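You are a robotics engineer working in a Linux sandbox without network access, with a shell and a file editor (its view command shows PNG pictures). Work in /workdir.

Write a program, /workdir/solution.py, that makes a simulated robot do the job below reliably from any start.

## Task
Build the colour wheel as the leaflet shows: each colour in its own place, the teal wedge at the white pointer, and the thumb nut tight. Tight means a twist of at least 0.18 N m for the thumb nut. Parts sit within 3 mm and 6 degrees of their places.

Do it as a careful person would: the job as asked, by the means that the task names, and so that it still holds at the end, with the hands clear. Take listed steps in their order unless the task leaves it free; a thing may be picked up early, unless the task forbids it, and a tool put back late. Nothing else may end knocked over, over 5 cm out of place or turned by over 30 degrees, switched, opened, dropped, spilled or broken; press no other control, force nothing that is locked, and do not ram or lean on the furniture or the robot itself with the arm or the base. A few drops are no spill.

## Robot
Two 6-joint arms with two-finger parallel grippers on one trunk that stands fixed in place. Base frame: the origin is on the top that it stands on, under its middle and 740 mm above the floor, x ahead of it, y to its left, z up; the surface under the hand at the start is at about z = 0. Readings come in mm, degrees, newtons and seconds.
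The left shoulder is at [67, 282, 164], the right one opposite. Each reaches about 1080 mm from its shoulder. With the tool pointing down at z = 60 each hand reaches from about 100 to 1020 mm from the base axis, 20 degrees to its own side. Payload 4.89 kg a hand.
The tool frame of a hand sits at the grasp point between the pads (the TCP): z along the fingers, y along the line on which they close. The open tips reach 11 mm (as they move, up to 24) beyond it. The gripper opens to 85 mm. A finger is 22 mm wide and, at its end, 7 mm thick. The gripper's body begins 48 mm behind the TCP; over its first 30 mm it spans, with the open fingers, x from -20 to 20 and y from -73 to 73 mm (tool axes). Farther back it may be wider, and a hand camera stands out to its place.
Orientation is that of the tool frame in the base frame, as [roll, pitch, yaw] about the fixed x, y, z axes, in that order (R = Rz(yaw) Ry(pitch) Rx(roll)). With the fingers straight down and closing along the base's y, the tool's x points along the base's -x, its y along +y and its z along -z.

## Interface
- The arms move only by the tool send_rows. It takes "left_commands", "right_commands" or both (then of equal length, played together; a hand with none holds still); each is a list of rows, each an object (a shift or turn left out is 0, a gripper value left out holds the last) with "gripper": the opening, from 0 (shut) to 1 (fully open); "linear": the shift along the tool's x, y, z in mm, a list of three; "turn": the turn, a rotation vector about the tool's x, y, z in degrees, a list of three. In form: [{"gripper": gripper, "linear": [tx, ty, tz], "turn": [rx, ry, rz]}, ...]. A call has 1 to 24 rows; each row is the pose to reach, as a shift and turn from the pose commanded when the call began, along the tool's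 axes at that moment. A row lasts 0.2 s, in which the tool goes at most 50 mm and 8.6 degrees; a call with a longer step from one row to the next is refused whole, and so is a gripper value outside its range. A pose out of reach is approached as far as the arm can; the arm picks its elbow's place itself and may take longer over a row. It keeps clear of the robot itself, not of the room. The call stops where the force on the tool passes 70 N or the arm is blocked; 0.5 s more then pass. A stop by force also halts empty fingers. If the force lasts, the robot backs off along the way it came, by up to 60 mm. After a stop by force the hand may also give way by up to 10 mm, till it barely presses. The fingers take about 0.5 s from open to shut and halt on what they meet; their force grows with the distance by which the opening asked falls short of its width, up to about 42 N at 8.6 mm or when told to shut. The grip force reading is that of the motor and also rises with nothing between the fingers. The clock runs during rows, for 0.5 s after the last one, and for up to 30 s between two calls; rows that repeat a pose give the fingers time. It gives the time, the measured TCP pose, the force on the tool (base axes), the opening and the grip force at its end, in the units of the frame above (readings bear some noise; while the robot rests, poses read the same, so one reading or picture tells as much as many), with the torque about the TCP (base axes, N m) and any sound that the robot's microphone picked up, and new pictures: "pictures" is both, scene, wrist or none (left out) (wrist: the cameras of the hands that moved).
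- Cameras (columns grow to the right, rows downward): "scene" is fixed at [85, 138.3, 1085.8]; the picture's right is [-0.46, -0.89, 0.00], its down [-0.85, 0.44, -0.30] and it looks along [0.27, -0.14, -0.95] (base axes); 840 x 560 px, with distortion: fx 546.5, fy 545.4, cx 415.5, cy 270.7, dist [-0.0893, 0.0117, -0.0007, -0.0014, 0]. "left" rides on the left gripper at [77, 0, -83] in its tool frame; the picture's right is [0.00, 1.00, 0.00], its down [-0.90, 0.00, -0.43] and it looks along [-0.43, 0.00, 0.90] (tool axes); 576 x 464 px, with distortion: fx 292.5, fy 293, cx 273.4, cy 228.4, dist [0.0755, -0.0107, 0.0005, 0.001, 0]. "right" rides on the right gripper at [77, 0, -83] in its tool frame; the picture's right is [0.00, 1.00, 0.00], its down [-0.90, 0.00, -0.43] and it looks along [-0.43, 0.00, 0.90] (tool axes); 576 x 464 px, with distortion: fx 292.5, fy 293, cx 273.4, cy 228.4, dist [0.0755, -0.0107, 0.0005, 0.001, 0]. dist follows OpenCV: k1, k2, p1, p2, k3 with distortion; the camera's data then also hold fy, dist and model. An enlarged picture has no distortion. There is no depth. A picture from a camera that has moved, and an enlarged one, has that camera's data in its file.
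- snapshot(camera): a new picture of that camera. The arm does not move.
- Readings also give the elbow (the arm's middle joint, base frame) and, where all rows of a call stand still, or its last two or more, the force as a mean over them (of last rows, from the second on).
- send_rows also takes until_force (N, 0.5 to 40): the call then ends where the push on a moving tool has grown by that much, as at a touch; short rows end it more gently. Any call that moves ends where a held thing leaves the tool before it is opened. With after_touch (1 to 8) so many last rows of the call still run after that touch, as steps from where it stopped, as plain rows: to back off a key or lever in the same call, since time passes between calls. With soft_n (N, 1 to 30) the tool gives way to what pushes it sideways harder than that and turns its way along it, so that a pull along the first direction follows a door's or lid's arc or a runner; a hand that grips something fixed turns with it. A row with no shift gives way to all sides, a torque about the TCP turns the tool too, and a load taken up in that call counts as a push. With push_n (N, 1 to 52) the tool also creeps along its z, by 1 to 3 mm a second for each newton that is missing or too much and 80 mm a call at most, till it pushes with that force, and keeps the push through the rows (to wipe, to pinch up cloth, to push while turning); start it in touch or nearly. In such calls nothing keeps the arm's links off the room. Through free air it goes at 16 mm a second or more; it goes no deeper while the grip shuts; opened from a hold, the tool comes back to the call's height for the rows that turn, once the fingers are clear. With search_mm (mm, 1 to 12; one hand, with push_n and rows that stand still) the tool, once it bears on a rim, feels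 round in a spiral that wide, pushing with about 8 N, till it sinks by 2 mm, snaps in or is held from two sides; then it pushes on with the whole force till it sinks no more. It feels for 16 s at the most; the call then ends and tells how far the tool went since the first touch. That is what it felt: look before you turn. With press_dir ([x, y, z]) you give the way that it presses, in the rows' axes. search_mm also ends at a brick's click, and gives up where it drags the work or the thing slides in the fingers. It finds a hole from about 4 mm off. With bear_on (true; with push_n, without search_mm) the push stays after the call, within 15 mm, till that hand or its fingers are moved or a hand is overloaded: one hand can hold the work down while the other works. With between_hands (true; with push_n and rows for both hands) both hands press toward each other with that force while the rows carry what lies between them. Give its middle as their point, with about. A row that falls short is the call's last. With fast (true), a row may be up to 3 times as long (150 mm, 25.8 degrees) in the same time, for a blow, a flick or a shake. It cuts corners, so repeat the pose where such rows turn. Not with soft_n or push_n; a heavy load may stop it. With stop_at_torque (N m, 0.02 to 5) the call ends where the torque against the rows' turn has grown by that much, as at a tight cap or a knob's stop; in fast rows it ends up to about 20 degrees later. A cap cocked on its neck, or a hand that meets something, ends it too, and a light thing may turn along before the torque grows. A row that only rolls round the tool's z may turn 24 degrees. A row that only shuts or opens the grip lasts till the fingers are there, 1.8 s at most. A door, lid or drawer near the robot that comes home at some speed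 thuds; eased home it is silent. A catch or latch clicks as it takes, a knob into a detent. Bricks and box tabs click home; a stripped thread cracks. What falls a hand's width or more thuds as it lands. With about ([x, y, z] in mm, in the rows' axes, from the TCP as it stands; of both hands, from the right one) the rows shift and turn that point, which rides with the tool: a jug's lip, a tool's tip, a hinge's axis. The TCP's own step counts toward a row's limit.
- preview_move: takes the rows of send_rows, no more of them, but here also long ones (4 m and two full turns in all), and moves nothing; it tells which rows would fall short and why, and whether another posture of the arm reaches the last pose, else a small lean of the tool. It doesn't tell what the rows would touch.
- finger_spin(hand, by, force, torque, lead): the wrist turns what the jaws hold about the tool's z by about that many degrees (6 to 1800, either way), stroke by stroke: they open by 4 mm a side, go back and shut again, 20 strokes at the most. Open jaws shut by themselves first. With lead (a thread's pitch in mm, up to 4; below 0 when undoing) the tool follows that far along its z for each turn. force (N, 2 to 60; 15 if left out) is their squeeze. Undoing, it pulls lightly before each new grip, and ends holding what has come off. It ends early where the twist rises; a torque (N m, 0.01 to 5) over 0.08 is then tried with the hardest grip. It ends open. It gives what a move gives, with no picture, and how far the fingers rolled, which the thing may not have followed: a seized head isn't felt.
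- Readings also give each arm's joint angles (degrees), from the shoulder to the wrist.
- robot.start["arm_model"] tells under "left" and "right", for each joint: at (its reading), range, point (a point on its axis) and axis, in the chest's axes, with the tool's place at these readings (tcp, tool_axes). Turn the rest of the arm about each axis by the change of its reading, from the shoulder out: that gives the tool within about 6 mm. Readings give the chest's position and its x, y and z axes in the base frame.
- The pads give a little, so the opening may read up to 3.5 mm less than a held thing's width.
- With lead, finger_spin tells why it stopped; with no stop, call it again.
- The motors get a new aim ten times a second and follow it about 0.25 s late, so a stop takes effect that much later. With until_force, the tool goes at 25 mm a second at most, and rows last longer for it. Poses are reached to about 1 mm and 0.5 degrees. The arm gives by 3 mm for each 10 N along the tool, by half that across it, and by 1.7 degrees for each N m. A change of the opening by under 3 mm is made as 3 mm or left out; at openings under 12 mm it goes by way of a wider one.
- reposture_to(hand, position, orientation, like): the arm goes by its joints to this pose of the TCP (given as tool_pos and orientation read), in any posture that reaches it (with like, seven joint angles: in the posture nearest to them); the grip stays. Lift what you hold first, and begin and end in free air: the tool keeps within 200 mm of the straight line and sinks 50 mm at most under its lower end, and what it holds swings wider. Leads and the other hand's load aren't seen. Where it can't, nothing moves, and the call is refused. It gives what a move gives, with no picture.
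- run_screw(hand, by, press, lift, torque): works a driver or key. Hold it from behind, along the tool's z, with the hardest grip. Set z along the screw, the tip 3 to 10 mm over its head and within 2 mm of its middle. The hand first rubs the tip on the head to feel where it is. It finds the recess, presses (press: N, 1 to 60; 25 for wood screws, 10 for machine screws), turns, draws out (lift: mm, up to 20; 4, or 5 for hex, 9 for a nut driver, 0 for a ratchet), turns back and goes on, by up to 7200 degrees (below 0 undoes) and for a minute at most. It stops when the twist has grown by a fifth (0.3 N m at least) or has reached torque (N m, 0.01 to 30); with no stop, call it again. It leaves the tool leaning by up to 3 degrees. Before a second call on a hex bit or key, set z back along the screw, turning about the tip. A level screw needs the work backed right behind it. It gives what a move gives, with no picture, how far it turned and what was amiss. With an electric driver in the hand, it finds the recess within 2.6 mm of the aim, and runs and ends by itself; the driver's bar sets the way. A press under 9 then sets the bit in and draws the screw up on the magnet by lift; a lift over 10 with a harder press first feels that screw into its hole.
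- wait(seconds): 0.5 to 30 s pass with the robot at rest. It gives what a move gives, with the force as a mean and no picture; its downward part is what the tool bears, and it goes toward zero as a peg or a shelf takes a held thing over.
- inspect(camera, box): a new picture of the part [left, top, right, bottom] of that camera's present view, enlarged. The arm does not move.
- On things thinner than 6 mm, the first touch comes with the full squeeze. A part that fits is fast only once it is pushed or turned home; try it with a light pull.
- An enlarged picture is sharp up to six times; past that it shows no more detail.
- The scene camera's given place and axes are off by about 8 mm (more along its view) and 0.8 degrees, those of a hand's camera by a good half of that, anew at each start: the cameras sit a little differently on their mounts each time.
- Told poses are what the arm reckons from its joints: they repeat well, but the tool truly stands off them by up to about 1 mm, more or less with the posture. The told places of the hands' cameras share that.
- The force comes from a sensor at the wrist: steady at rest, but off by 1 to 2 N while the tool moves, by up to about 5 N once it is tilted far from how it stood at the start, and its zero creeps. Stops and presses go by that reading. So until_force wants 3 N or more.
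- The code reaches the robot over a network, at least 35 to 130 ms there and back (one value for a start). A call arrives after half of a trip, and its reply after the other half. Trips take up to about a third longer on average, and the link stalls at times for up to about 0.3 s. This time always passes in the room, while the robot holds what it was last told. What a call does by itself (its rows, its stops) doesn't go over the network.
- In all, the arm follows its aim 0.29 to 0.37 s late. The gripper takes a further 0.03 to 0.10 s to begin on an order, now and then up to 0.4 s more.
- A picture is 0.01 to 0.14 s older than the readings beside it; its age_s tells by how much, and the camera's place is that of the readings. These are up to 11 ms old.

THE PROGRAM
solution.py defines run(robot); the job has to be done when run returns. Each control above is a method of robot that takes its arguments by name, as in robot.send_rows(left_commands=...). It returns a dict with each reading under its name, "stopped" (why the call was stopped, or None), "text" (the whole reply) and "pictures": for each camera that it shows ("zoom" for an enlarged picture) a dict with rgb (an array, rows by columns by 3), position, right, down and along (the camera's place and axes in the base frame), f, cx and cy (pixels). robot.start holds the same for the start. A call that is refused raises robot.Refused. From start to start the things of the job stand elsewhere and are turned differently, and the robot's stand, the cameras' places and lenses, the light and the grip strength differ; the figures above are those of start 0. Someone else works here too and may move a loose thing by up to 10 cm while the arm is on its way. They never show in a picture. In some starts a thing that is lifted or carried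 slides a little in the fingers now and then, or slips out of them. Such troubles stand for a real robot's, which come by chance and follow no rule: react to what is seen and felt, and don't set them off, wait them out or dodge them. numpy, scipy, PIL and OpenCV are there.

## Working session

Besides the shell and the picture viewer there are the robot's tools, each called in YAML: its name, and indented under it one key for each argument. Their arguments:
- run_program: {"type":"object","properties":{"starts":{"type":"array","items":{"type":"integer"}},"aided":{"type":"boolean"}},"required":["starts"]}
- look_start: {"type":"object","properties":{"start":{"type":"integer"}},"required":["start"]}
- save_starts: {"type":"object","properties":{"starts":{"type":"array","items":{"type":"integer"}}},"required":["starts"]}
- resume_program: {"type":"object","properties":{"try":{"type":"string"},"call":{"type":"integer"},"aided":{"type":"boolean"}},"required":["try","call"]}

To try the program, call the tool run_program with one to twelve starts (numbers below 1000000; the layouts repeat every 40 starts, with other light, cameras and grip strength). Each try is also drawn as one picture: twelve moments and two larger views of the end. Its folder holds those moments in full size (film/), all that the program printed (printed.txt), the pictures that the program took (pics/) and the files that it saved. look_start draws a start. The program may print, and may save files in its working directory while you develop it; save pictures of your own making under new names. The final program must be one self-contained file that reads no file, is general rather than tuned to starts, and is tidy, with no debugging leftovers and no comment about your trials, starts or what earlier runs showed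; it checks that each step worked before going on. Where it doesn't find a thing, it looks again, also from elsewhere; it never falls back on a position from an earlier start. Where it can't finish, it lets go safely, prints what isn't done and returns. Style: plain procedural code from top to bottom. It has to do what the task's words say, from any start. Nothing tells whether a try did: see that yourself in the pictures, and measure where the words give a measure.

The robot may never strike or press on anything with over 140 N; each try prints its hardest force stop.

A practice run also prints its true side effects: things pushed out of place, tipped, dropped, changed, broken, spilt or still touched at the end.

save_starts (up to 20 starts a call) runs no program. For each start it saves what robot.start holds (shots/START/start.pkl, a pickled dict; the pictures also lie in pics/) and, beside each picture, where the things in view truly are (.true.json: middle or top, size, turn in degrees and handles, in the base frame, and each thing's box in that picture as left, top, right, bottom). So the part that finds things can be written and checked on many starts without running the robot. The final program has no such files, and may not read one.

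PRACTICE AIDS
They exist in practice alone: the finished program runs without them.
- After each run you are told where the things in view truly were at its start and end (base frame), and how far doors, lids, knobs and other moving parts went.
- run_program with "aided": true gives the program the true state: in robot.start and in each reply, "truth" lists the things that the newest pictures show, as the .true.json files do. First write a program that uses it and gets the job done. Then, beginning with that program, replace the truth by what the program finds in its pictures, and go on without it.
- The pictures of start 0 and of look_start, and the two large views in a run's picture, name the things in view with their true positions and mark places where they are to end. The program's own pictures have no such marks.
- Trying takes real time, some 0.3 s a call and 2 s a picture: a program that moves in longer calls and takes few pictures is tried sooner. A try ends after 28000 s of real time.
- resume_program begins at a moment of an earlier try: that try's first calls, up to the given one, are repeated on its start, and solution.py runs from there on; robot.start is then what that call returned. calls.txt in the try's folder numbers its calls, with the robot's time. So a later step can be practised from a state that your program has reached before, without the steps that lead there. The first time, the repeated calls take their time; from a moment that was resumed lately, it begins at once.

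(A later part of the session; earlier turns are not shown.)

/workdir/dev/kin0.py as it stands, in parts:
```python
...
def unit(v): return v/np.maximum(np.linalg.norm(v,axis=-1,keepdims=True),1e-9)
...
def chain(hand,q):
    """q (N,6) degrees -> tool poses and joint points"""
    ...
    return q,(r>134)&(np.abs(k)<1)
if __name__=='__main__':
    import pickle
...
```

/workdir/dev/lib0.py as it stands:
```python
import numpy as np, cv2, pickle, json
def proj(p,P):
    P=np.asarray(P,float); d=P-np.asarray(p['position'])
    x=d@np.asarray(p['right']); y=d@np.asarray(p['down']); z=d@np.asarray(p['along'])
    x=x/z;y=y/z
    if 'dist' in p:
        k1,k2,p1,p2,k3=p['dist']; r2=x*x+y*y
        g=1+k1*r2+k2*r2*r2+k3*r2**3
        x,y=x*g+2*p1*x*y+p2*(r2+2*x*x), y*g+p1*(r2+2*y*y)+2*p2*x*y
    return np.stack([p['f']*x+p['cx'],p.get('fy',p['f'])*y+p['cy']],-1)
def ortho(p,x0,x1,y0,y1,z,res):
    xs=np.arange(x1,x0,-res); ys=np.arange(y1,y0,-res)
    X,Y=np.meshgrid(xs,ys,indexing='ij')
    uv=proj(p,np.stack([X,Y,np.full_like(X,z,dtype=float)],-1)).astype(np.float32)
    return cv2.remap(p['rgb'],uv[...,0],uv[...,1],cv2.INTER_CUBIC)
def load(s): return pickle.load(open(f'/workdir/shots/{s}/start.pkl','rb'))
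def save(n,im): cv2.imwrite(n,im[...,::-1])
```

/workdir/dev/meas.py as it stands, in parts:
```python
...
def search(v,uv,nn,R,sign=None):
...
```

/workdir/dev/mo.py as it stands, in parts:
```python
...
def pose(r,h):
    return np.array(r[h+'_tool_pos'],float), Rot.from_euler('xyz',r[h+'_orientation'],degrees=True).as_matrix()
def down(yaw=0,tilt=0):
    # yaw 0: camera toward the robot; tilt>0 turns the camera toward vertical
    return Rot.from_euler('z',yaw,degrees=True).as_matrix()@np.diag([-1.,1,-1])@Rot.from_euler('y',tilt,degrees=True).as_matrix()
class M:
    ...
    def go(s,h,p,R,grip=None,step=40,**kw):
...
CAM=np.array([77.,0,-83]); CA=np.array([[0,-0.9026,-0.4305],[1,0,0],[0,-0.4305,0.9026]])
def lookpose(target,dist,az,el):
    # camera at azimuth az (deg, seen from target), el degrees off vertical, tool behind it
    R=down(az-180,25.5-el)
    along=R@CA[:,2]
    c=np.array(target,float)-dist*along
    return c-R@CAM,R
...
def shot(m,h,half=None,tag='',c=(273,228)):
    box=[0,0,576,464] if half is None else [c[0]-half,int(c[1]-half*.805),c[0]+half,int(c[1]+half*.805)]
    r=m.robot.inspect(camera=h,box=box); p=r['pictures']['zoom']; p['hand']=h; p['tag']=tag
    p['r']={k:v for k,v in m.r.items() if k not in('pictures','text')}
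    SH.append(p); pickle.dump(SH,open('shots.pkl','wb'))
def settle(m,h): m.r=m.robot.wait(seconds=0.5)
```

run_program:
  starts: [0,1,2,3,4,5]
  aided: true

```text
start 0: the program ran to its end; ended at 58 s after 358 calls; force stops 0; side effects: none; picture: runs/007_start0/film.png
truly, at the start (base frame, mm): teal wedge middle [167.0, -248.0, 16.0], turned -100.0 degrees; navy wedge middle [226.0, 247.0, 28.0], turned 128.0 degrees; plum wedge middle [358.0, -244.0, 28.0], turned -110.0 degrees; pink wedge middle [362.0, 230.0, 28.0], turned 90.0 degrees; red wedge middle [185.0, -154.0, 21.0], turned -174.0 degrees; coral wedge middle [458.0, 230.0, 28.0], turned -90.0 degrees; mustard wedge middle [358.0, -151.0, 28.0], turned -65.0 degrees; cream wedge middle [212.0, 347.0, 28.0], turned 95.0 degrees; brown wedge middle [462.0, -150.0, 28.0], turned 90.0 degrees; sage wedge middle [358.0, 325.0, 28.0], turned -80.0 degrees; white sample disc middle [316.0, 480.0, 18.0], turned 171.0 degrees; grey sample disc middle [194.0, 438.0, 18.0], turned -33.0 degrees; black sample disc middle [445.0, 420.0, 23.0], turned -90.0 degrees; gold sample disc middle [460.0, 325.0, 23.0], turned -90.0 degrees; hub plate middle [465.0, -260.0, 21.0], turned -90.0 degrees; steel washer middle [330.0, -345.0, 22.0], turned -90.0 degrees
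truly, at the end (base frame, mm): teal wedge middle [167.0, -248.0, 16.0], turned -100.0 degrees; navy wedge middle [226.0, 247.0, 28.0], turned 128.0 degrees; plum wedge middle [358.0, -244.0, 28.0], turned -110.0 degrees; pink wedge middle [362.0, 230.0, 28.0], turned 90.0 degrees; red wedge middle [185.0, -154.0, 21.0], turned -174.0 degrees; coral wedge middle [458.0, 230.0, 28.0], turned -90.0 degrees; mustard wedge middle [358.0, -151.0, 28.0], turned -65.0 degrees; cream wedge middle [212.0, 347.0, 28.0], turned 95.0 degrees; brown wedge middle [462.0, -150.0, 28.0], turned 90.0 degrees; sage wedge middle [358.0, 325.0, 28.0], turned -80.0 degrees; white sample disc middle [316.0, 480.0, 18.0], turned 171.0 degrees; grey sample disc middle [194.0, 438.0, 18.0], turned -33.0 degrees; black sample disc middle [445.0, 420.0, 23.0], turned -90.0 degrees; gold sample disc middle [460.0, 325.0, 23.0], turned -90.0 degrees; hub plate middle [465.0, -260.0, 21.0], turned -90.0 degrees; steel washer middle [330.0, -345.0, 22.0], turned -90.0 degrees
left to [400 450 320] err [-0.2  0.1 -0.2] [-0.2  0.1 -0. ] None [-28.4, -24.8, 0.0, 113.1, 88.3, 89.8, -28.4] t 1.8
right to [ 430 -350  320] err [0.1 0.2 0. ] [0.1 0.2 0. ] None [-10.2, -19.3, 0.0, 109.8, 90.7, 89.9, -10.2] t 4.0
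right to [ 400 -100  320] err [-0.5  0.1  0. ] [-0.2  0.   0. ] None [26.7, -5.9, 0.0, 99.5, 93.5, 90.2, 26.7] t 6.4
[{'name': 'hub plate', 'centre': [465.0, -260.0, 21.0], 'size': [80.0, 80.0, 18.0], 'yaw': -90.0, 'tilt': 0, 'foot_top_z': [12.0, 30.0]}, {'name': 'steel washer', 'centre': [330.0, -345.0, 22.0], 'size': [24.0, 24.0, 4.0], 'yaw': -90.0, 'tilt': 0, 'foot_top_z': [20.0, 24.0]}]
right to [ 430 -350  320] err [ 0.  -0.5 -0.9] [ 0.3 -0.2 -0. ] None [-10.4, -19.2, 0.0, 109.7, 90.4, 89.8, -10.4] t 8.7
right to [ 430. -300.  250.] err [ 0.7  0.  -0.1] [-0.4 -0.1  0. ] None [-1.9, -16.0, 0.0, 117.8, 101.8, 90.4, -1.9] t 10.2
94.15465903282166

start 1: the program ran to its end; ended at 32 s after 355 calls; force stops 0; side effects: none; picture: runs/007_start1/film.png
truly, at the start (base frame, mm): teal wedge middle [222.0, -265.0, 28.0], turned -25.0 degrees; navy wedge middle [169.0, 197.0, 16.0], turned -87.0 degrees; plum wedge middle [358.0, -244.0, 28.0], turned -110.0 degrees; pink wedge middle [362.0, 230.0, 28.0], turned 90.0 degrees; red wedge middle [181.0, -148.0, 22.0], turned 86.0 degrees; coral wedge middle [458.0, 230.0, 28.0], turned -90.0 degrees; mustard wedge middle [358.0, -151.0, 28.0], turned -65.0 degrees; cream wedge middle [165.0, 307.0, 16.0], turned -108.0 degrees; brown wedge middle [462.0, -150.0, 28.0], turned 90.0 degrees; sage wedge middle [272.0, 331.0, 28.0], turned 7.0 degrees; white sample disc middle [355.0, 420.0, 23.0], turned -90.0 degrees; grey sample disc middle [290.0, 460.0, 23.0], turned 168.0 degrees; black sample disc middle [445.0, 420.0, 23.0], turned -90.0 degrees; gold sample disc middle [460.0, 325.0, 23.0], turned -90.0 degrees; hub plate middle [465.0, -260.0, 21.0], turned -90.0 degrees; steel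 washer middle [330.0, -345.0, 22.0], turned -90.0 degrees
truly, at the end (base frame, mm): teal wedge middle [222.0, -265.0, 28.0], turned -25.0 degrees; navy wedge middle [169.0, 197.0, 16.0], turned -87.0 degrees; plum wedge middle [358.0, -244.0, 28.0], turned -110.0 degrees; pink wedge middle [362.0, 230.0, 28.0], turned 90.0 degrees; red wedge middle [181.0, -148.0, 22.0], turned 86.0 degrees; coral wedge middle [458.0, 230.0, 28.0], turned -90.0 degrees; mustard wedge middle [358.0, -151.0, 28.0], turned -65.0 degrees; cream wedge middle [165.0, 307.0, 16.0], turned -108.0 degrees; brown wedge middle [462.0, -150.0, 28.0], turned 90.0 degrees; sage wedge middle [272.0, 331.0, 28.0], turned 7.0 degrees; white sample disc middle [355.0, 420.0, 23.0], turned -90.0 degrees; grey sample disc middle [290.0, 460.0, 23.0], turned 168.0 degrees; black sample disc middle [445.0, 420.0, 23.0], turned -90.0 degrees; gold sample disc middle [460.0, 325.0, 23.0], turned -90.0 degrees; hub plate middle [465.0, -260.0, 21.0], turned -90.0 degrees; steel washer middle [330.0, -345.0, 22.0], turned -90.0 degrees
left to [400 450 320] err [-0.7 -0.3  0.2] [-0.2  0.1 -0. ] None [-28.4, -24.9, 0.0, 113.1, 88.2, 89.8, -28.4] t 2.1
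right to [ 430 -350  320] err [-0.1 -0.1  0.2] [0.1 0.3 0.1] None [-10.3, -19.4, 0.0, 109.9, 90.7, 89.8, -10.4] t 3.8
left to [430. 300. 250.] err [ 0.2  0.2 -1.1] [ 0.2 -0.1 -0. ] None [-2.1, -16.1, 0.0, 118.0, 101.9, 90.2, -2.1] t 5.6
78.84820699691772

start 2: the program ran to its end; ended at 33 s after 355 calls; force stops 0; side effects: none; picture: runs/007_start2/film.png
truly, at the start (base frame, mm): teal wedge middle [183.0, -261.0, 16.0], turned 16.0 degrees; navy wedge middle [258.0, 229.0, 28.0], turned -65.0 degrees; plum wedge middle [358.0, -244.0, 28.0], turned -110.0 degrees; pink wedge middle [362.0, 230.0, 28.0], turned 90.0 degrees; red wedge middle [258.0, -150.0, 28.0], turned -80.0 degrees; coral wedge middle [458.0, 230.0, 28.0], turned -90.0 degrees; mustard wedge middle [358.0, -151.0, 28.0], turned -65.0 degrees; cream wedge middle [233.0, 343.0, 28.0], turned 81.0 degrees; brown wedge middle [462.0, -150.0, 28.0], turned 90.0 degrees; sage wedge middle [358.0, 325.0, 28.0], turned -80.0 degrees; white sample disc middle [355.0, 420.0, 23.0], turned -90.0 degrees; black sample disc middle [445.0, 420.0, 23.0], turned -90.0 degrees; gold sample disc middle [460.0, 325.0, 23.0], turned -90.0 degrees; hub plate middle [465.0, -260.0, 21.0], turned -90.0 degrees; steel washer middle [330.0, -345.0, 22.0], turned -90.0 degrees; thumb nut middle [148.0, -342.0, 14.0], turned 74.0 degrees
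truly, at the end (base frame, mm): teal wedge middle [183.0, -261.0, 16.0], turned 16.0 degrees; navy wedge middle [258.0, 229.0, 28.0], turned -65.0 degrees; plum wedge middle [358.0, -244.0, 28.0], turned -110.0 degrees; pink wedge middle [362.0, 230.0, 28.0], turned 90.0 degrees; red wedge middle [258.0, -150.0, 28.0], turned -80.0 degrees; coral wedge middle [458.0, 230.0, 28.0], turned -90.0 degrees; mustard wedge middle [358.0, -151.0, 28.0], turned -65.0 degrees; cream wedge middle [233.0, 343.0, 28.0], turned 81.0 degrees; brown wedge middle [462.0, -150.0, 28.0], turned 90.0 degrees; sage wedge middle [358.0, 325.0, 28.0], turned -80.0 degrees; white sample disc middle [355.0, 420.0, 23.0], turned -90.0 degrees; grey sample disc middle [268.0, 479.0, 19.0], turned -135.0 degrees; black sample disc middle [445.0, 420.0, 23.0], turned -90.0 degrees; gold sample disc middle [460.0, 325.0, 23.0], turned -90.0 degrees; hub plate middle [465.0, -260.0, 21.0], turned -90.0 degrees; steel washer middle [330.0, -345.0, 22.0], turned -90.0 degrees
left to [400 450 320] err [-0.3 -0.5 -0.2] [-0.1  0.2 -0. ] None [-28.3, -24.9, 0.0, 113.1, 88.3, 89.8, -28.3] t 2.1
right to [ 430 -350  320] err [-0.4  0.1 -0.2] [ 0.3 -0.   0.1] None [-10.3, -19.3, 0.0, 109.8, 90.4, 89.7, -10.4] t 4.2
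right to [ 430. -300.  250.] err [ 0.5 -0.1 -0.4] [-0.5  0.   0.1] None [-1.9, -16.1, 0.0, 118.0, 102.0, 90.5, -1.9] t 5.7
85.33997750282288

start 3: the program ran to its end; ended at 49 s after 355 calls; force stops 0; side effects: none; picture: runs/007_start3/film.png
truly, at the start (base frame, mm): teal wedge middle [164.0, -267.0, 16.0], turned -177.0 degrees; navy wedge middle [258.0, 179.0, 28.0], turned -65.0 degrees; plum wedge middle [358.0, -294.0, 28.0], turned -110.0 degrees; pink wedge middle [362.0, 180.0, 28.0], turned 90.0 degrees; red wedge middle [257.0, -233.0, 28.0], turned 9.0 degrees; coral wedge middle [484.0, 171.0, 28.0], turned -163.0 degrees; mustard wedge middle [358.0, -201.0, 28.0], turned -65.0 degrees; cream wedge middle [243.0, 278.0, 28.0], turned 24.0 degrees; brown wedge middle [462.0, -200.0, 28.0], turned 90.0 degrees; sage wedge middle [358.0, 275.0, 28.0], turned -80.0 degrees; white sample disc middle [208.0, 375.0, 23.0], turned 85.0 degrees; grey sample disc middle [265.0, 370.0, 23.0], turned -90.0 degrees; black sample disc middle [445.0, 370.0, 23.0], turned -90.0 degrees; gold sample disc middle [460.0, 275.0, 23.0], turned -90.0 degrees; hub plate middle [465.0, -310.0, 21.0], turned -90.0 degrees; steel washer middle [330.0, -395.0, 22.0], turned -90.0 degrees
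truly, at the end (base frame, mm): teal wedge middle [164.0, -267.0, 16.0], turned -177.0 degrees; navy wedge middle [258.0, 179.0, 28.0], turned -65.0 degrees; plum wedge middle [358.0, -294.0, 28.0], turned -110.0 degrees; pink wedge middle [362.0, 180.0, 28.0], turned 90.0 degrees; red wedge middle [257.0, -233.0, 28.0], turned 9.0 degrees; coral wedge middle [484.0, 171.0, 28.0], turned -163.0 degrees; mustard wedge middle [358.0, -201.0, 28.0], turned -65.0 degrees; cream wedge middle [243.0, 278.0, 28.0], turned 24.0 degrees; brown wedge middle [462.0, -200.0, 28.0], turned 90.0 degrees; sage wedge middle [358.0, 275.0, 28.0], turned -80.0 degrees; white sample disc middle [208.0, 375.0, 23.0], turned 85.0 degrees; grey sample disc middle [265.0, 370.0, 23.0], turned -90.0 degrees; black sample disc middle [445.0, 370.0, 23.0], turned -90.0 degrees; gold sample disc middle [460.0, 275.0, 23.0], turned -90.0 degrees; hub plate middle [465.0, -310.0, 21.0], turned -90.0 degrees; steel washer middle [330.0, -395.0, 22.0], turned -90.0 degrees
left to [400 450 320] err [-0.7 -0.1 -0.3] [-0.1  0.1 -0. ] None [-28.3, -24.9, 0.0, 113.1, 88.2, 89.9, -28.2] t 2.4
right to [ 430 -350  320] err [ 0.   0.8 -0.3] [0.2 0.1 0. ] None [-10.1, -19.3, 0.0, 109.8, 90.6, 89.8, -10.1] t 3.8
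left to [430. 300. 250.] err [-0.8 -0.3  0.5] [ 0.1 -0.1 -0. ] None [-2.0, -16.2, 0.0, 118.0, 101.7, 90.1, -2.0] t 5.7
97.10961389541626

start 4: the program ran to its end; ended at 28 s after 356 calls; force stops 0; side effects: none; picture: runs/007_start4/film.png
truly, at the start (base frame, mm): teal wedge middle [232.0, -281.0, 28.0], turned 75.0 degrees; navy wedge middle [175.0, 222.0, 19.0], turned -172.0 degrees; plum wedge middle [358.0, -244.0, 28.0], turned -110.0 degrees; pink wedge middle [362.0, 230.0, 28.0], turned 90.0 degrees; red wedge middle [215.0, -170.0, 28.0], turned 160.0 degrees; coral wedge middle [482.0, 255.0, 28.0], turned -90.0 degrees; mustard wedge middle [358.0, -151.0, 28.0], turned -65.0 degrees; cream wedge middle [164.0, 355.0, 16.0], turned -114.0 degrees; brown wedge middle [462.0, -150.0, 28.0], turned 90.0 degrees; sage wedge middle [358.0, 325.0, 28.0], turned -80.0 degrees; white sample disc middle [323.0, 479.0, 19.0], turned 176.0 degrees; grey sample disc middle [208.0, 454.0, 23.0], turned -89.0 degrees; black sample disc middle [445.0, 420.0, 23.0], turned -90.0 degrees; gold sample disc middle [460.0, 325.0, 23.0], turned -90.0 degrees; hub plate middle [465.0, -260.0, 21.0], turned -90.0 degrees; steel washer middle [330.0, -345.0, 22.0], turned -90.0 degrees
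truly, at the end (base frame, mm): teal wedge middle [232.0, -281.0, 28.0], turned 75.0 degrees; plum wedge middle [358.0, -244.0, 28.0], turned -110.0 degrees; pink wedge middle [362.0, 230.0, 28.0], turned 90.0 degrees; red wedge middle [215.0, -170.0, 28.0], turned 160.0 degrees; coral wedge middle [482.0, 255.0, 28.0], turned -90.0 degrees; mustard wedge middle [358.0, -151.0, 28.0], turned -65.0 degrees; brown wedge middle [462.0, -150.0, 28.0], turned 90.0 degrees; sage wedge middle [358.0, 325.0, 28.0], turned -80.0 degrees; white sample disc middle [323.0, 479.0, 19.0], turned 176.0 degrees; black sample disc middle [445.0, 420.0, 23.0], turned -90.0 degrees; gold sample disc middle [460.0, 325.0, 23.0], turned -90.0 degrees; hub plate middle [465.0, -260.0, 21.0], turned -90.0 degrees; steel washer middle [330.0, -345.0, 22.0], turned -90.0 degrees; thumb nut middle [244.0, -422.0, 14.0], turned -16.0 degrees; short moulding middle [395.0, -610.0, 6.0], turned -90.0 degrees; large dark rosette middle [485.0, -610.0, 4.0], turned -90.0 degrees
left to [400 450 320] err [-0.1 -0.2 -0.6] [-0.2  0.2 -0. ] None [-28.4, -24.9, 0.0, 113.2, 88.3, 89.7, -28.4] t 1.7
right to [ 430 -350  320] err [ 0.   0.3 -0.6] [0.2 0.1 0. ] None [-10.3, -19.4, 0.0, 109.9, 90.6, 89.8, -10.3] t 3.7
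left to [250. 750. 350.] err [-0.7  0.4  1.1] [ 0.  -0.1  0. ] None [-80.8, -18.5, 0.0, 104.6, 86.1, 90.0, -20.8] t 6.4
right to [ 430. -300.  250.] err [-0.6 -0.9  0.3] [-0.1 -0.1  0. ] None [-2.3, -16.3, 0.0, 118.0, 101.6, 90.1, -2.3] t 7.6
88.51871609687805

start 5: the program ran to its end; ended at 41 s after 356 calls; force stops 0; side effects: none; picture: runs/007_start5/film.png
truly, at the start (base frame, mm): teal wedge middle [227.0, -313.0, 28.0], turned 126.0 degrees; navy wedge middle [194.0, 226.0, 24.0], turned -143.0 degrees; plum wedge middle [358.0, -244.0, 28.0], turned -110.0 degrees; pink wedge middle [362.0, 230.0, 28.0], turned 90.0 degrees; red wedge middle [240.0, -154.0, 28.0], turned 105.0 degrees; coral wedge middle [458.0, 230.0, 28.0], turned -90.0 degrees; mustard wedge middle [358.0, -151.0, 28.0], turned -65.0 degrees; cream wedge middle [246.0, 349.0, 28.0], turned 176.0 degrees; brown wedge middle [462.0, -150.0, 28.0], turned 90.0 degrees; sage wedge middle [358.0, 325.0, 28.0], turned -80.0 degrees; white sample disc middle [355.0, 420.0, 23.0], turned -90.0 degrees; grey sample disc middle [214.0, 483.0, 18.0], turned -18.0 degrees; black sample disc middle [445.0, 420.0, 23.0], turned -90.0 degrees; gold sample disc middle [460.0, 325.0, 23.0], turned -90.0 degrees; hub plate middle [465.0, -260.0, 21.0], turned -90.0 degrees; steel washer middle [330.0, -345.0, 22.0], turned -90.0 degrees
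truly, at the end (base frame, mm): navy wedge middle [194.0, 226.0, 24.0], turned -143.0 degrees; plum wedge middle [358.0, -244.0, 28.0], turned -110.0 degrees; pink wedge middle [362.0, 230.0, 28.0], turned 90.0 degrees; red wedge middle [240.0, -154.0, 28.0], turned 105.0 degrees; coral wedge middle [458.0, 230.0, 28.0], turned -90.0 degrees; mustard wedge middle [358.0, -151.0, 28.0], turned -65.0 degrees; cream wedge middle [246.0, 349.0, 28.0], turned 176.0 degrees; brown wedge middle [462.0, -150.0, 28.0], turned 90.0 degrees; sage wedge middle [358.0, 325.0, 28.0], turned -80.0 degrees; white sample disc middle [355.0, 420.0, 23.0], turned -90.0 degrees; grey sample disc middle [214.0, 483.0, 18.0], turned -18.0 degrees; black sample disc middle [445.0, 420.0, 23.0], turned -90.0 degrees; gold sample disc middle [460.0, 325.0, 23.0], turned -90.0 degrees; hub plate middle [465.0, -260.0, 21.0], turned -90.0 degrees; steel washer middle [330.0, -345.0, 22.0], turned -90.0 degrees; thumb nut middle [270.0, -433.0, 14.0], turned 126.0 degrees
left to [400 450 320] err [-0.5 -0.7 -0.8] [-0.2  0.2 -0. ] None [-28.3, -24.9, 0.0, 113.2, 88.4, 89.8, -28.3] t 1.9
right to [ 430 -350  320] err [ 0.   0.1 -0.1] [0.2 0.2 0. ] None [-10.3, -19.4, 0.0, 109.8, 90.6, 89.7, -10.3] t 3.8
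right to [ 250. -750.  350.] err [-0.6 -0.2  3.1] [-0.3  0.   0.2] None [-80.6, -18.5, 0.0, 104.4, 86.1, 90.3, -20.7] t 6.8
left to [430. 300. 250.] err [-0.5  0.1 -0.4] [ 0.2 -0.1 -0. ] None [-2.1, -16.2, 0.0, 118.0, 101.7, 90.2, -2.1] t 8.6
92.8566062450409
```

```bash
cd /workdir/dev; cat > col0.py <<'E'
import pickle,re,numpy as np,collections
from kin0 import *
def TT(p,R): T=np.eye(4);T[:3,:3]=R;T[:3,3]=p;return T
D=[]; why=collections.Counter()
for k in range(6):
    out,r=pickle.load(open(f'../runs/007_start{k}/prev.pkl','rb'))
    for h,st,tg,R,t in out:
        m=re.search(r"\(row (\d): (.*?); short by ([\d.]+) mm and ([\d.]+) deg",t)
        why[(k,m.group(1),re.sub(r'[\d.]+','#',m.group(2))) if m else (k,t[:50])]+=1
        if m and m.group(1)=='2': D.append((k,h,st,tg,R,m.group(2),float(m.group(3)),float(m.group(4)),r,t))
if __name__=='__main__':
    for a,b in sorted(why.items(),key=str): print(a,b)
    print([ (d[6],d[7]) for d in D[:12]]); print(set(re.sub(r'-?[\d.]+','#',d[9].split('degrees;')[-1]) for d in D))
E
python3 col0.py
```

```text
(0, '1', "the arm would meet the robot's body") 31
(0, '1', 'joint # at its end (# is at the shoulder)') 3
(0, '2', "the arm can't take that pose from this posture") 7
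(0, '2', "the arm would meet the robot's body") 302
(0, '2', 'joint # at its end (# is at the shoulder)') 6
(0, 'every row is in reach') 1
(1, '1', "the arm would meet the robot's body") 32
(1, '1', 'joint # at its end (# is at the shoulder)') 3
(1, '2', "the arm can't take that pose from this posture") 9
(1, '2', "the arm would meet the robot's body") 302
(1, '2', 'joint # at its end (# is at the shoulder)') 4
(2, '1', "the arm would meet the robot's body") 31
(2, '1', 'joint # at its end (# is at the shoulder)') 3
(2, '1', 'the arm would meet the other arm') 1
(2, '2', "the arm can't take that pose from this posture") 7
(2, '2', "the arm would meet the robot's body") 305
(2, '2', 'joint # at its end (# is at the shoulder)') 2
(2, 'every row is in reach') 1
(3, '1', "the arm would meet the robot's body") 33
(3, '1', 'the arm would meet the other arm') 47
(3, '2', "the arm would meet the robot's body") 243
(3, '2', 'joint # at its end (# is at the shoulder)') 3
(3, '2', 'the arm would meet the other arm') 15
(3, 'every row is in reach') 9
(4, '1', "the arm would meet the robot's body") 2
(4, '2', "the arm would meet the robot's body") 26
(4, '2', 'joint # at its end (# is at the shoulder)') 1
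(4, '2', 'the arm would meet the other arm') 319
(4, 'every row is in reach') 2
(5, '2', "the arm would meet the robot's body") 24
(5, '2', 'the arm would meet the other arm') 326
[(122.0, 0.0), (78.0, 0.0), (110.0, 0.0), (144.0, 0.0), (278.0, 0.0), (118.0, 0.0), (131.0, 0.0), (42.0, 0.0), (175.0, 0.0), (130.0, 0.0), (56.0, 0.0), (130.0, 0.0)]
{' no clear posture reaches the last pose from here; it does with the tool turned by [#, #, #] degrees about the base axes)', ' another posture of the arm reaches the last pose)', ' no clear posture reaches the last pose from here)'}
```

```bash
cd /workdir/dev; cat > col1.py <<'E'
from col0 import *
def segd(P,a,b):
    d=b-a; t=np.clip(dot(P-a,d)/dot(d,d),0,1); return np.linalg.norm(P-a-t[...,None]*d,axis=-1)
def caps(hand,q):
    T,j=chain(hand,q); j={k:v[0] for k,v in j.items()}; T=T[0]; i=j['inn']; tp=lambda p:T[:3,:3]@np.array(p,float)+T[:3,3]
    C=dict(foot=(j['foot']-[0,0,164],j['foot']+[0,0,20],60),shoul=(j['foot']+38*i,j['foot']+158*i,60),upper=(j['sh'],j['el'],50),elbow=(j['el2']+20*i,j['el2']+140*i,55),
      fore=(j['el2'],j['w1'],38),w1=(j['w1']-20*i,j['w1']+120*i,40),w2=(j['w2']-20*j['a'],j['c'],40),w3=(j['c']-20*j['z'],j['c']+100*j['z'],40),
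      body=(tp([0,0,-142]),tp([0,0,-85]),38),cam=(tp([83,0,-93]),tp([83,0,-94]),20),box=(tp([-42,0,-90]),tp([-42,0,-104]),20),
      kn1=(tp([0,58,-75]),tp([0,58,-40]),16),kn2=(tp([0,-58,-75]),tp([0,-58,-40]),16),f1=(tp([0,47,-25]),tp([0,47,3]),10),f2=(tp([0,-47,-25]),tp([0,-47,3]),10))
    return C
def cd(A,B): return segd(np.linspace(A[0],A[1],25),B[0],B[1]).min()-A[2]-B[2]
res=collections.defaultdict(list)
for k,h,st,tg,R,w,sb,sd,r,t in D:
    if 'meet' not in w: continue
    p=tg+unit(st-tg)*sb; q,ok=ik(h,TT(p,R)[None]); C=caps(h,q); o='left' if h=='right' else 'right'; O=caps(o,np.delete(r[o+'_joint angles'],2))
    if k==3 and 'body' in w:
        pr={(a,'post'):cd(C[a],(np.zeros(3),np.array([0,0,60.]),55)) for a in C if a not in('foot',)}
        pr.update({(a,'pole'):cd(C[a],(np.array([20,0,80.]),np.array([-150,0,1000.]),20)) for a in C})
        pr.update({(a,b):cd(C[a],C[b]) for a in list(C)[5:] for b in('foot','shoul','upper')})
    elif 'body' in w:
        pr={(a,b):cd(C[a],C[b]) for a in list(C)[5:] for b in('foot','shoul','upper')}; pr.update({(a,'fore'):cd(C[a],C['fore']) for a in list(C)[8:]})
        pr.update({(a,'table'):min(C[a][0][2],C[a][1][2])-C[a][2] for a in list(C)[4:-2]})
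    else: pr={(a,'o'+b):cd(C[a],O[b]) for a in list(C)[3:] for b in O}
    b=min(pr,key=pr.get); res[(b,'open' if k not in(2,5) else 'half') if b[0][:2] in('kn','f1','f2') else b].append(pr[b])
for b,v in sorted(res.items(),key=str):
    if len(v)>2: print(b,len(v),np.round(np.percentile(v,[0,10,50,90,100])))
E
python3 col1.py
```

```text
('body', 'fore') 6 [ 65.  75. 101. 125. 129.]
('body', 'pole') 18 [-29. -28. -15.  -8.  -8.]
('box', 'oshoul') 35 [ 2.  5. 11. 20. 25.]
('box', 'oupper') 10 [-4. -1.  8. 24. 33.]
('box', 'shoul') 4 [20. 21. 26. 28. 29.]
('cam', 'fore') 8 [21. 22. 25. 44. 59.]
('cam', 'ofoot') 5 [15. 15. 16. 21. 22.]
('cam', 'oshoul') 110 [-4.  0.  8. 21. 33.]
('cam', 'oupper') 51 [-10.  -5.  19.  37.  48.]
('cam', 'pole') 42 [-39. -30. -18.  -4.  -1.]
('cam', 'shoul') 143 [-2. 11. 20. 34. 90.]
('cam', 'table') 3 [32. 32. 32. 33. 33.]
('w2', 'oelbow') 7 [46. 49. 52. 56. 59.]
('w2', 'oupper') 28 [-3.  0. 15. 44. 53.]
('w2', 'pole') 9 [-39. -35. -27. -15.  -7.]
('w2', 'shoul') 17 [31. 32. 33. 34. 34.]
('w2', 'upper') 325 [25. 29. 34. 35. 77.]
('w3', 'oelbow') 39 [24. 33. 38. 53. 59.]
('w3', 'ofoot') 3 [13. 15. 22. 26. 27.]
('w3', 'oshoul') 18 [-0.  1. 18. 35. 36.]
('w3', 'oupper') 203 [-4. -1.  6. 26. 55.]
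('w3', 'pole') 10 [-36. -36. -25. -11. -10.]
(('f1', 'foot'), 'half') 7 [ 7.  9. 17. 34. 36.]
(('f1', 'foot'), 'open') 12 [11. 15. 26. 43. 51.]
(('f1', 'oshoul'), 'open') 8 [ 2. 12. 20. 31. 31.]
(('f1', 'oupper'), 'open') 3 [3. 4. 7. 8. 9.]
(('f1', 'pole'), 'open') 6 [-26. -26. -21. -10.  -9.]
(('f1', 'post'), 'open') 20 [-21. -20.  -8.   2.   5.]
(('f1', 'shoul'), 'half') 30 [-11.  19.  26.  39.  77.]
(('f1', 'shoul'), 'open') 76 [ 6. 14. 24. 29. 88.]
(('f2', 'foot'), 'half') 6 [ 5. 11. 26. 33. 36.]
(('f2', 'foot'), 'open') 8 [15. 17. 21. 34. 39.]
(('f2', 'oshoul'), 'half') 10 [-3. -3. 10. 24. 26.]
(('f2', 'pole'), 'open') 4 [-20. -19. -18.  -5.  -0.]
(('f2', 'post'), 'open') 18 [-22. -20.  -5.   1.   7.]
(('f2', 'shoul'), 'half') 26 [-11.  -1.  25.  36.  81.]
(('f2', 'shoul'), 'open') 59 [13. 17. 23. 28. 68.]
(('f2', 'upper'), 'half') 3 [32. 32. 33. 33. 33.]
(('kn1', 'oshoul'), 'half') 7 [-2. -0. 17. 23. 26.]
(('kn1', 'oshoul'), 'open') 40 [ 7.  9. 13. 24. 36.]
(('kn1', 'oupper'), 'open') 5 [ 5. 12. 35. 46. 52.]
(('kn1', 'pole'), 'open') 17 [-24. -24. -18.  -6.  -3.]
(('kn1', 'post'), 'open') 29 [-18. -15.  -9.  -1.   9.]
(('kn1', 'shoul'), 'half') 36 [ 3. 10. 18. 29. 59.]
(('kn1', 'shoul'), 'open') 47 [10. 15. 26. 32. 34.]
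(('kn1', 'table'), 'half') 24 [16. 17. 36. 69. 69.]
(('kn1', 'table'), 'open') 25 [17. 18. 33. 69. 69.]
(('kn2', 'oshoul'), 'half') 40 [-4. -2.  8. 15. 28.]
(('kn2', 'oshoul'), 'open') 12 [ 5. 10. 14. 24. 29.]
(('kn2', 'oupper'), 'half') 12 [-13. -10.   9.  23.  41.]
(('kn2', 'pole'), 'open') 16 [-24. -22. -14.  -3.   4.]
(('kn2', 'post'), 'open') 47 [-17. -13.  -9.  -3.  -0.]
(('kn2', 'shoul'), 'half') 14 [ 3.  6. 15. 22. 28.]
(('kn2', 'shoul'), 'open') 38 [13. 16. 26. 30. 32.]
(('kn2', 'table'), 'half') 9 [16. 16. 22. 54. 62.]
(('kn2', 'table'), 'open') 23 [16. 16. 30. 60. 63.]
```

```bash
cd /workdir/dev; cat >> col1.py <<'E'
print('---')
n=0
for k,h,st,tg,R,w,sb,sd,r,t in D:
    if 'body' not in w or k==3: continue
    p=tg+unit(st-tg)*sb; q,ok=ik(h,TT(p,R)[None]); C=caps(h,q)
    pr={(a,b):cd(C[a],C[b]) for a in list(C)[5:] for b in('foot','shoul','upper')}
    if min(pr.values())>42:
        n+=1
        if n%4==0: print(k,np.round(q[0]),np.round(p),np.round(R[:,2],1),sb,round(min(pr.values())),'el',np.round(C['upper'][1]),'cam',np.round(C['cam'][0]))
E
python3 col1.py | sed -n '/---/,$p'
```

```text
---
0 [-20. -20. 153. 111. 110.  90.] [ 214. -423.   45.] [-0.5 -0.2 -0.9] 94.0 42 el [ -26. -242.  565.] cam [ 273. -327.   99.]
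1 [ 27.  -5. 146. 101. 112.  78.] [167. 318.  45.] [-0.4  0.6 -0.7] 88.0 42 el [-33. 313. 588.] cam [137. 210.  99.]
1 [-30.  -7. 148. 100. 111.  34.] [193. 442.  45.] [-0.7  0.  -0.7] 75.0 42 el [ 86. 276. 586.] cam [226. 372. 143.]
1 [ 70.   3. 114.  88.  96.  93.] [ 74.  65. 150.] [-0.1  0.5 -0.9] 295.0 226 el [-63. 353. 588.] cam [  2.  -8. 220.]
1 [ 72. -22. 125. 110.  77. 127.] [ -7.  25. 250.] [-0.2 -0.2 -1. ] 341.0 213 el [-121.  525.  559.] cam [-37. -23. 361.]
2 [-62. -58. 144. 112. 106.  -0.] [ 223. -584.  250.] [-0.1 -0.5 -0.9] 171.0 90 el [ 11. -38. 390.] cam [ 192. -472.  295.]
2 [ -65.  -55.  137.   96.   83. -164.] [ 290. -528.  250.] [ 0.2 -0.2 -1. ] 194.0 130 el [ 36. -48. 410.] cam [ 283. -593.  356.]
4 [ 73.  33. 127. 197. 117. -49.] [204. 140.  45.] [ 0.6  0.4 -0.7] 255.0 217 el [  -6. -161.  522.] cam [185.  30. 101.]
4 [ 64.  38. 106. 167.  50.   6.] [ 85. 294.  45.] [-0.5  0.5 -0.7] 68.0 276 el [  51. -123.  498.] cam [ 87. 176.  85.]
4 [ 73.  34. 108. 171.  80. 111.] [ 90. 283.  45.] [-0.   0.5 -0.9] 80.0 274 el [  -3. -152.  516.] cam [ 25. 278. 151.]
4 [ 72.  36.  93. 138.  78.   6.] [100. 291.  45.] [-0.2  0.2 -1. ] 75.0 287 el [   6. -142.  510.] cam [ 80. 197. 124.]
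4 [ 75.  42. 107. 193. 100.  52.] [161. 304.  45.] [ 0.4  0.6 -0.7] 94.0 273 el [   0. -111.  481.] cam [ 59. 236.  67.]
4 [ 76.  43. 105. 191.  99. -26.] [147. 319.  45.] [ 0.3  0.6 -0.7] 73.0 275 el [  -4. -107.  476.] cam [138. 196.  63.]
4 [ 75.  37.  87. 124.  90.  43.] [110. 271.  45.] [ 0.  0. -1.] 97.0 286 el [  -6. -139.  505.] cam [ 39. 228. 138.]
5 [ 68.  36. 100. 149.  63. 104.] [  86. -295.   45.] [-0.3 -0.4 -0.9] 68.0 284 el [ 25. 138. 509.] cam [  56. -298.  166.]
5 [ 77.  44. 103. 190.  99. 106.] [ 134. -331.   45.] [ 0.3 -0.6 -0.7] 56.0 277 el [-10. 104. 472.] cam [  34. -315.  118.]
5 [ 75.  36. 104. 170.  89. 104.] [ 116. -301.   45.] [ 0.1 -0.5 -0.9] 71.0 283 el [ -6. 140. 506.] cam [  31. -293.  137.]
5 [ 80.  36.  92. 137. 102.  91.] [  97. -280.   45.] [ 0.2 -0.1 -1. ] 85.0 288 el [-33. 148. 506.] cam [  -4. -287.  118.]
5 [ 73.  33. 122. 185. 125. -47.] [ 233. -137.   45.] [ 0.7 -0.2 -0.7] 272.0 233 el [ -6. 159. 521.] cam [200. -38. 113.]
5 [ 78.  12. 124. 151. 133. -16.] [194. -68. 150.] [ 0.7 -0.  -0.7] 317.0 218 el [-56. 302. 579.] cam [128.  19. 210.]
```

```bash
cd /workdir/dev; cat > col2.py <<'E'
from col0 import *
from scipy.optimize import least_squares
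def segd(P,a,b):
    a=a[:,None];d=b[:,None]-a; t=np.clip(dot(P-a,d)/dot(d,d),0,1); return np.linalg.norm(P-a-t[...,None]*d,axis=-1)
D=[d for d in D if 'meet' in d[5]]
J=[];O=[];half=[];oth=[]
for k,h,st,tg,R,w,sb,sd,r,t in D:
    p=tg+unit(st-tg)*(sb-.5); q,ok=ik(h,TT(p,R)[None]); T,j=chain(h,q); j['T']=T; J.append(j); o='left' if h=='right' else 'right'
    T,j=chain(o,np.delete(r[o+'_joint angles'],2)); j['T']=T; O.append(j); half.append(k in(2,5)); oth.append('other' in w)
J={k:np.concatenate([j[k] for j in J]) for k in J[0]}; O={k:np.concatenate([j[k] for j in O]) for k in O[0]}; half=np.array(half); oth=np.array(oth)
P0=dict(foot=70,shoul=75,s0=40,s1=150,upper=65,up2=65,elbow=65,fore=50,w1=55,w2=55,w3=55,body=50,cam=30,cx=80,cz=-90,kn=30,ky=55,kyh=50,kz0=-75,kz1=-40,f=20,fy=47,fyh=22,fz=0,post=40,px=0,pz=70,pole=30,ax=0,az=80,bx=-110,box=25,boxx=-42,mo=0,w2e=20,w3e=20,fz0=20)
def model(q):
    def caps(j):
        i=j['inn']; tp=lambda p:(j['T'][:,:3,:3]@(np.array(p,float)+np.zeros((len(i),3)))[...,None])[...,0]+j['T'][:,:3,3]
        ky=np.where(half,q['kyh'],q['ky']); fy=np.where(half,q['fyh'],q['fy']); v=lambda y,z:np.c_[0*y,y,0*y+z]
        return dict(foot=(j['foot']-[0,0,164],j['foot']+[0,0,q['fz0']],q['foot']),shoul=(j['foot']+q['s0']*i,j['foot']+q['s1']*i,q['shoul']),upper=(j['sh'],j['el'],q['upper']),elbow=(j['el2']+20*i,j['el2']+140*i,q['elbow']),
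      fore=(j['el2'],j['w1'],q['fore']),w1=(j['w1']-20*i,j['w1']+120*i,q['w1']),w2=(j['w2']-q['w2e']*j['a'],j['c'],q['w2']),w3=(j['c']-q['w3e']*j['z'],j['c']+100*j['z'],q['w3']),
      body=(tp([0,0,-142]),tp([0,0,-85]),q['body']),cam=(tp([q['cx'],0,q['cz']]),tp([q['cx'],0,q['cz']-1]),q['cam']),box=(tp([q['boxx'],0,-90]),tp([q['boxx'],0,-104]),q['box']),
      kn1=(tp(v(ky,q['kz0'])),tp(v(ky,q['kz1'])),q['kn']),kn2=(tp(v(-ky,q['kz0'])),tp(v(-ky,q['kz1'])),q['kn']),f1=(tp(v(fy,-25)),tp(v(fy,q['fz'])),q['f']),f2=(tp(v(-fy,-25)),tp(v(-fy,q['fz'])),q['f']))
    C=caps(J); E=caps(O); n=len(half); o=np.ones((n,1))
    def cd(A,B): return segd(np.linspace(A[0],A[1],14 if np.linalg.norm(A[0][0]-A[1][0])>300 else 4,axis=1),B[0],B[1]).min(1)-A[2]-B[2]
    B=dict(post=(o*[q['px'],0,0],o*[q['px'],0,q['pz']],q['post']),pole=(o*[q['ax'],0,q['az']],o*[q['bx'],0,700],q['pole']))
    own={(a,b):cd(C[a],C[b]) for a in list(C)[5:] for b in('foot','shoul','upper')}
    own.update({(a,b):cd(C[a],B[b]) for a in list(C)[2:] for b in B})
    other={(a,'o'+b):cd(C[a],E[b])-q['mo'] for a in list(C)[4:] for b in list(E)[:8]}
    return own,other
def res(x):
    q=dict(zip(P0,x)); own,other=model(q); a=np.min(list(own.values()),0); b=np.min(list(other.values()),0)
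    return np.r_[np.where(oth,b,a),np.minimum(np.where(oth,a,b),0),(x-np.array(list(P0.values())))*.1]
r=least_squares(res,np.array(list(P0.values()),float),loss='soft_l1',f_scale=3,max_nfev=25,diff_step=None)
q=dict(zip(P0,r.x)); print({k:round(v) for k,v in q.items()})
own,other=model(q); out=collections.defaultdict(list)
for i in range(len(half)):
    d=other if oth[i] else own; b=min(d,key=lambda k:d[k][i]); out[(b[0].rstrip('12') if b[0][0]!='w' else b[0],b[1])].append(d[b][i])
for b,v in sorted(out.items()):
    if len(v)>4: print(b,len(v),np.round(np.percentile(v,[0,10,50,90,100])))
E
time python3 col2.py
```

```text
{'foot': 69, 'shoul': 61, 's0': 40, 's1': 145, 'upper': 51, 'up2': 65, 'elbow': 94, 'fore': 50, 'w1': 70, 'w2': 57, 'w3': 38, 'body': 50, 'cam': 44, 'cx': 77, 'cz': -102, 'kn': 44, 'ky': 55, 'kyh': 44, 'kz0': -79, 'kz1': -36, 'f': 40, 'fy': 35, 'fyh': 28, 'fz': 2, 'post': 26, 'px': -13, 'pz': 88, 'pole': -17, 'ax': 13, 'az': 82, 'bx': -107, 'box': 47, 'boxx': -36, 'mo': -8, 'w2e': 37, 'w3e': 51, 'fz0': -2}
('box', 'oshoul') 45 [-12.  -7.   0.   9.  17.]
('box', 'oupper') 10 [-20. -17.  -7.   8.  14.]
('cam', 'ofoot') 12 [-8. -4. -2.  1.  5.]
('cam', 'oshoul') 114 [-11.  -5.  -0.  10.  19.]
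('cam', 'oupper') 39 [-21. -19.  -5.  13.  18.]
('cam', 'pole') 27 [-10.  -6.   1.   3.   8.]
('cam', 'post') 23 [-18. -10.  -1.   4.   5.]
('cam', 'shoul') 78 [-22.  -9.   1.   7.   9.]
('elbow', 'pole') 78 [-58. -41.   0.  71.  84.]
('f', 'foot') 52 [-13.  -7.   1.  12.  16.]
('f', 'oshoul') 15 [-18. -15.   1.  12.  15.]
('f', 'oupper') 5 [-14. -14.   2.  11.  12.]
('f', 'pole') 13 [-2. -1.  0.  4.  5.]
('f', 'post') 33 [-15. -12.   3.  14.  17.]
('f', 'shoul') 155 [-26. -10.  -1.   6.  10.]
('f', 'upper') 5 [-5. -4.  1.  9.  9.]
('kn', 'foot') 17 [-16. -14.   2.  11.  11.]
('kn', 'oshoul') 105 [-5. -3.  1.  6. 20.]
('kn', 'oupper') 28 [-21. -15.  11.  17.  20.]
('kn', 'pole') 34 [-7. -5. -1.  7. 18.]
('kn', 'post') 97 [-17.  -7.  -1.   7.  14.]
('kn', 'shoul') 141 [-17. -10.  -0.   5.  11.]
('w1', 'oelbow') 18 [-9. -6. -0.  3.  4.]
('w1', 'oupper') 30 [-17. -12.  -0.  13.  19.]
('w2', 'oelbow') 40 [-13.  -5.   1.   9.  12.]
('w2', 'oupper') 117 [-14.  -8.  -2.   9.  26.]
('w2', 'pole') 21 [-7. -5.  3. 42. 59.]
('w2', 'post') 8 [ 1.  5. 17. 55. 75.]
('w2', 'shoul') 31 [-7. -5. -3.  2.  3.]
('w2', 'upper') 371 [-11.  -7.   1.   2.   9.]
('w3', 'oelbow') 24 [-25.  -8.  -2.  11.  15.]
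('w3', 'oupper') 52 [-9. -7. -0. 19. 28.]
real	1m40.434s
user	1m26.035s
sys	0m9.665s
```

```bash
cd /workdir/dev; python3 -c "
from lib0 import *
def ray(p,u,v):
    K=np.array([[p['f'],0,p['cx']],[0,p['fy'],p['cy']],[0,0,1]]); x,y=cv2.undistortPoints(np.array([[[u,v]]],float),K,p['dist'])[0,0]
    return p['position'],p['along']+x*p['right']+y*p['down']
def hit(s,u,v,ax,val):
    o,d=ray(load(s)['pictures']['scene'],u*1.05,v*1.05); return np.round(o+d*(val-o[ax])/d[ax])
for s,l in {31:[(283,332),(135,150),(103,68),(140,80),(308,320),(240,352)],3:[(232,268),(160,140),(88,0),(165,275)],29:[(625,235),(700,120),(788,0),(585,222),(695,258)]}.items():
    print(s,[hit(s,u,v,1,0) for u,v in l])
# shelf: front edge seen in start 31 and 0
from scipy.optimize import least_squares
R=[(31,1421-800,728-533),(31,1215-800,560-533),(0,0,133/1.05),(0,325/1.05,0),(13,0,610-533),(13,280,0)]
def res(x):
    out=[]
    for s,u,v in R:
        o,d=ray(load(s)['pictures']['scene'],u*1.05,v*1.05); o=o+([50,0,0] if s==13 else 0); out.append(o[0]+d[0]*(x[1]-o[2])/d[2]-x[0])
    return out
r=least_squares(res,[500,700]); print(r.x,r.fun, hit(31,621,195,2,r.x[1]))
S=pickle.load(open('../runs/006_start0/shots.pkl','rb'))
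p=S[41]
for u,v in [(122,300),(190,226),(225,290),(100,335)]:
    d=p['along']+(u*576/420-p['cx'])/p['f']*p['right']+(v*576/420-p['cy'])/p['f']*p['down']; print(np.round(p['position']+d*(735-p['position'][0])/d[0]),np.round(p['position']+d*(40-p['position'][1])/d[1]))
print(hit(13,117,657-533,2,0),hit(13,198,986-533,2,0),hit(29,0,385,2,0))
"; python3 - <<'E'
import sys; sys.path.insert(0,'/workdir/dev')
import os; os.chdir('/workdir/dev')
from col0 import *
for k,h,st,tg,R,w,sb,sd,r,t in D:
    if 'body' in w and k in(4,5):
        p=tg+unit(st-tg)*sb; q,ok=ik(h,TT(p,R)[None]); T,j=chain(h,q)
        if np.random.rand()<.3: print({a:np.round(j[a][0]).astype(int).tolist() for a in('el','w1','c')})
E
```

```text
31 [array([ 4.,  0., 83.]), array([-164.,    0.,  747.]), array([-165.,    0.,  903.]), array([-121.,    0.,  864.]), array([72.,  0., 81.]), array([-108.,    0.,   87.])]
3 [array([-8.,  0., 98.]), array([-69.,   0., 336.]), array([-113.,    0.,  526.]), array([-113.,    0.,  112.])]
29 [array([ -2.,   0., 102.]), array([-48.,   0., 303.]), array([-96.,   0., 462.]), array([ 59.,   0., 107.]), array([-105.,    0.,   93.])]
[359.13343713 805.72809418] [ 5.37263815 -7.50553071  3.23255227 -2.91931653  6.63593149 -4.81627467] [ 365. -519.  806.]
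[  735. -2045.  1882.] [349.  40. 497.]
[ 735. -448.  637.] [460.  40. 428.]
[ 735. -241.  811.] [519.  40. 562.]
[  735. -5042.  4458.] [319.  40. 529.]
[694. 909.   0.] [-97. 912.   0.] [726. 536.   0.]
{'el': [-9, -139, 504], 'w1': [201, 143, 287], 'c': [104, 272, 287]}
{'el': [51, -123, 498], 'w1': [268, 24, 178], 'c': [194, 163, 216]}
{'el': [-15, -109, 476], 'w1': [158, 72, 147], 'c': [49, 169, 216]}
{'el': [-6, -139, 505], 'w1': [206, 141, 287], 'c': [110, 271, 287]}
{'el': [-7, 136, 502], 'w1': [186, -77, 205], 'c': [85, -193, 255]}
{'el': [-14, 117, 484], 'w1': [184, -165, 255], 'c': [82, -291, 255]}
{'el': [-2, 146, 512], 'w1': [209, -99, 255], 'c': [116, -229, 279]}
{'el': [-14, 147, 510], 'w1': [172, -61, 205], 'c': [70, -175, 255]}
{'el': [12, 139, 508], 'w1': [219, -55, 207], 'c': [129, -180, 255]}
{'el': [-70, 357, 587], 'w1': [110, 63, 359], 'c': [-3, -35, 421]}
{'el': [-43, 124, 482], 'w1': [126, -186, 267], 'c': [12, -300, 255]}
{'el': [-6, 159, 521], 'w1': [168, 38, 166], 'c': [71, -82, 216]}
{'el': [-1, 131, 499], 'w1': [216, -150, 287], 'c': [121, -281, 287]}
{'el': [-39, 138, 496], 'w1': [131, -124, 225], 'c': [19, -236, 255]}
```

```bash
cd /workdir; sed -i "s/^        print(h,'to'.*$/        if np.linalg.norm(p0-p)>3: print(h,'short',np.round(p0-p))/" dev/mo.py; cat > solution.py <<'E'
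import sys,os,time
sys.path.insert(0,'/workdir/dev')
from mo import *
def run(robot):
    m=M(robot)
    mode=os.path.basename(os.getcwd()).split('start')[1]
    m.go('left',[400,450,320],down(0))
    m.go('right',[430,-350,320],down(0))
    def aim(h,P,half,tag):
        settle(m,h); p,R=pose(m.r,h); X=(R@CA).T@(np.array(P)-p-R@CAM); c=(int(273+292*X[0]/X[2]),int(228+292*X[1]/X[2])); shot(m,h,half,tag,c)
    def view(h,target,dist,az,el,half,tag):
        m.go(h,*lookpose(target,dist,az,el)); aim(h,target,half,tag)
    if mode=='0':
        m.go('right',[400,-250,150],down(0))
        for P,y in [([400,-250,120],0),([380,-200,70],0)]:
            pass
        m.go('left',[500,450,300],down(0))
        for az,el,d in [(160,25,260),(120,55,260),(120,68,240)]:
            m.go('right',*lookpose([355,40,70],d,az+80,el)); aim('right',[355,40,70],48,'stud')
        m.go('right',[420,-250,200],down(0)); m.go('right',[420,-250,200],down(120)); m.go('right',[420,-250,200],down(190))
        for az,el,d in [(20,30,260),(25,55,260),(25,72,260)]: view('right',[248,-368,26],d,az,el,48,'nut')
    elif mode=='2':
        m.go('right',[420,-350,200],down(90)); m.go('right',[420,-350,200],down(180))
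        for az,el,d in [(0,35,330),(5,55,280),(-20,65,280)]: view('right',[148,-342,14],d,az,el,48,'nutup')
    else:
        m.go('left',[420,400,200],down(-90)); m.go('left',[420,400,200],down(-180))
        for az,el,d in [(0,25,330),(0,50,280),(-30,45,280)]: view('left',[180,429,18],d,az,el,48,'discside')
E
```

```text
(no output)
```

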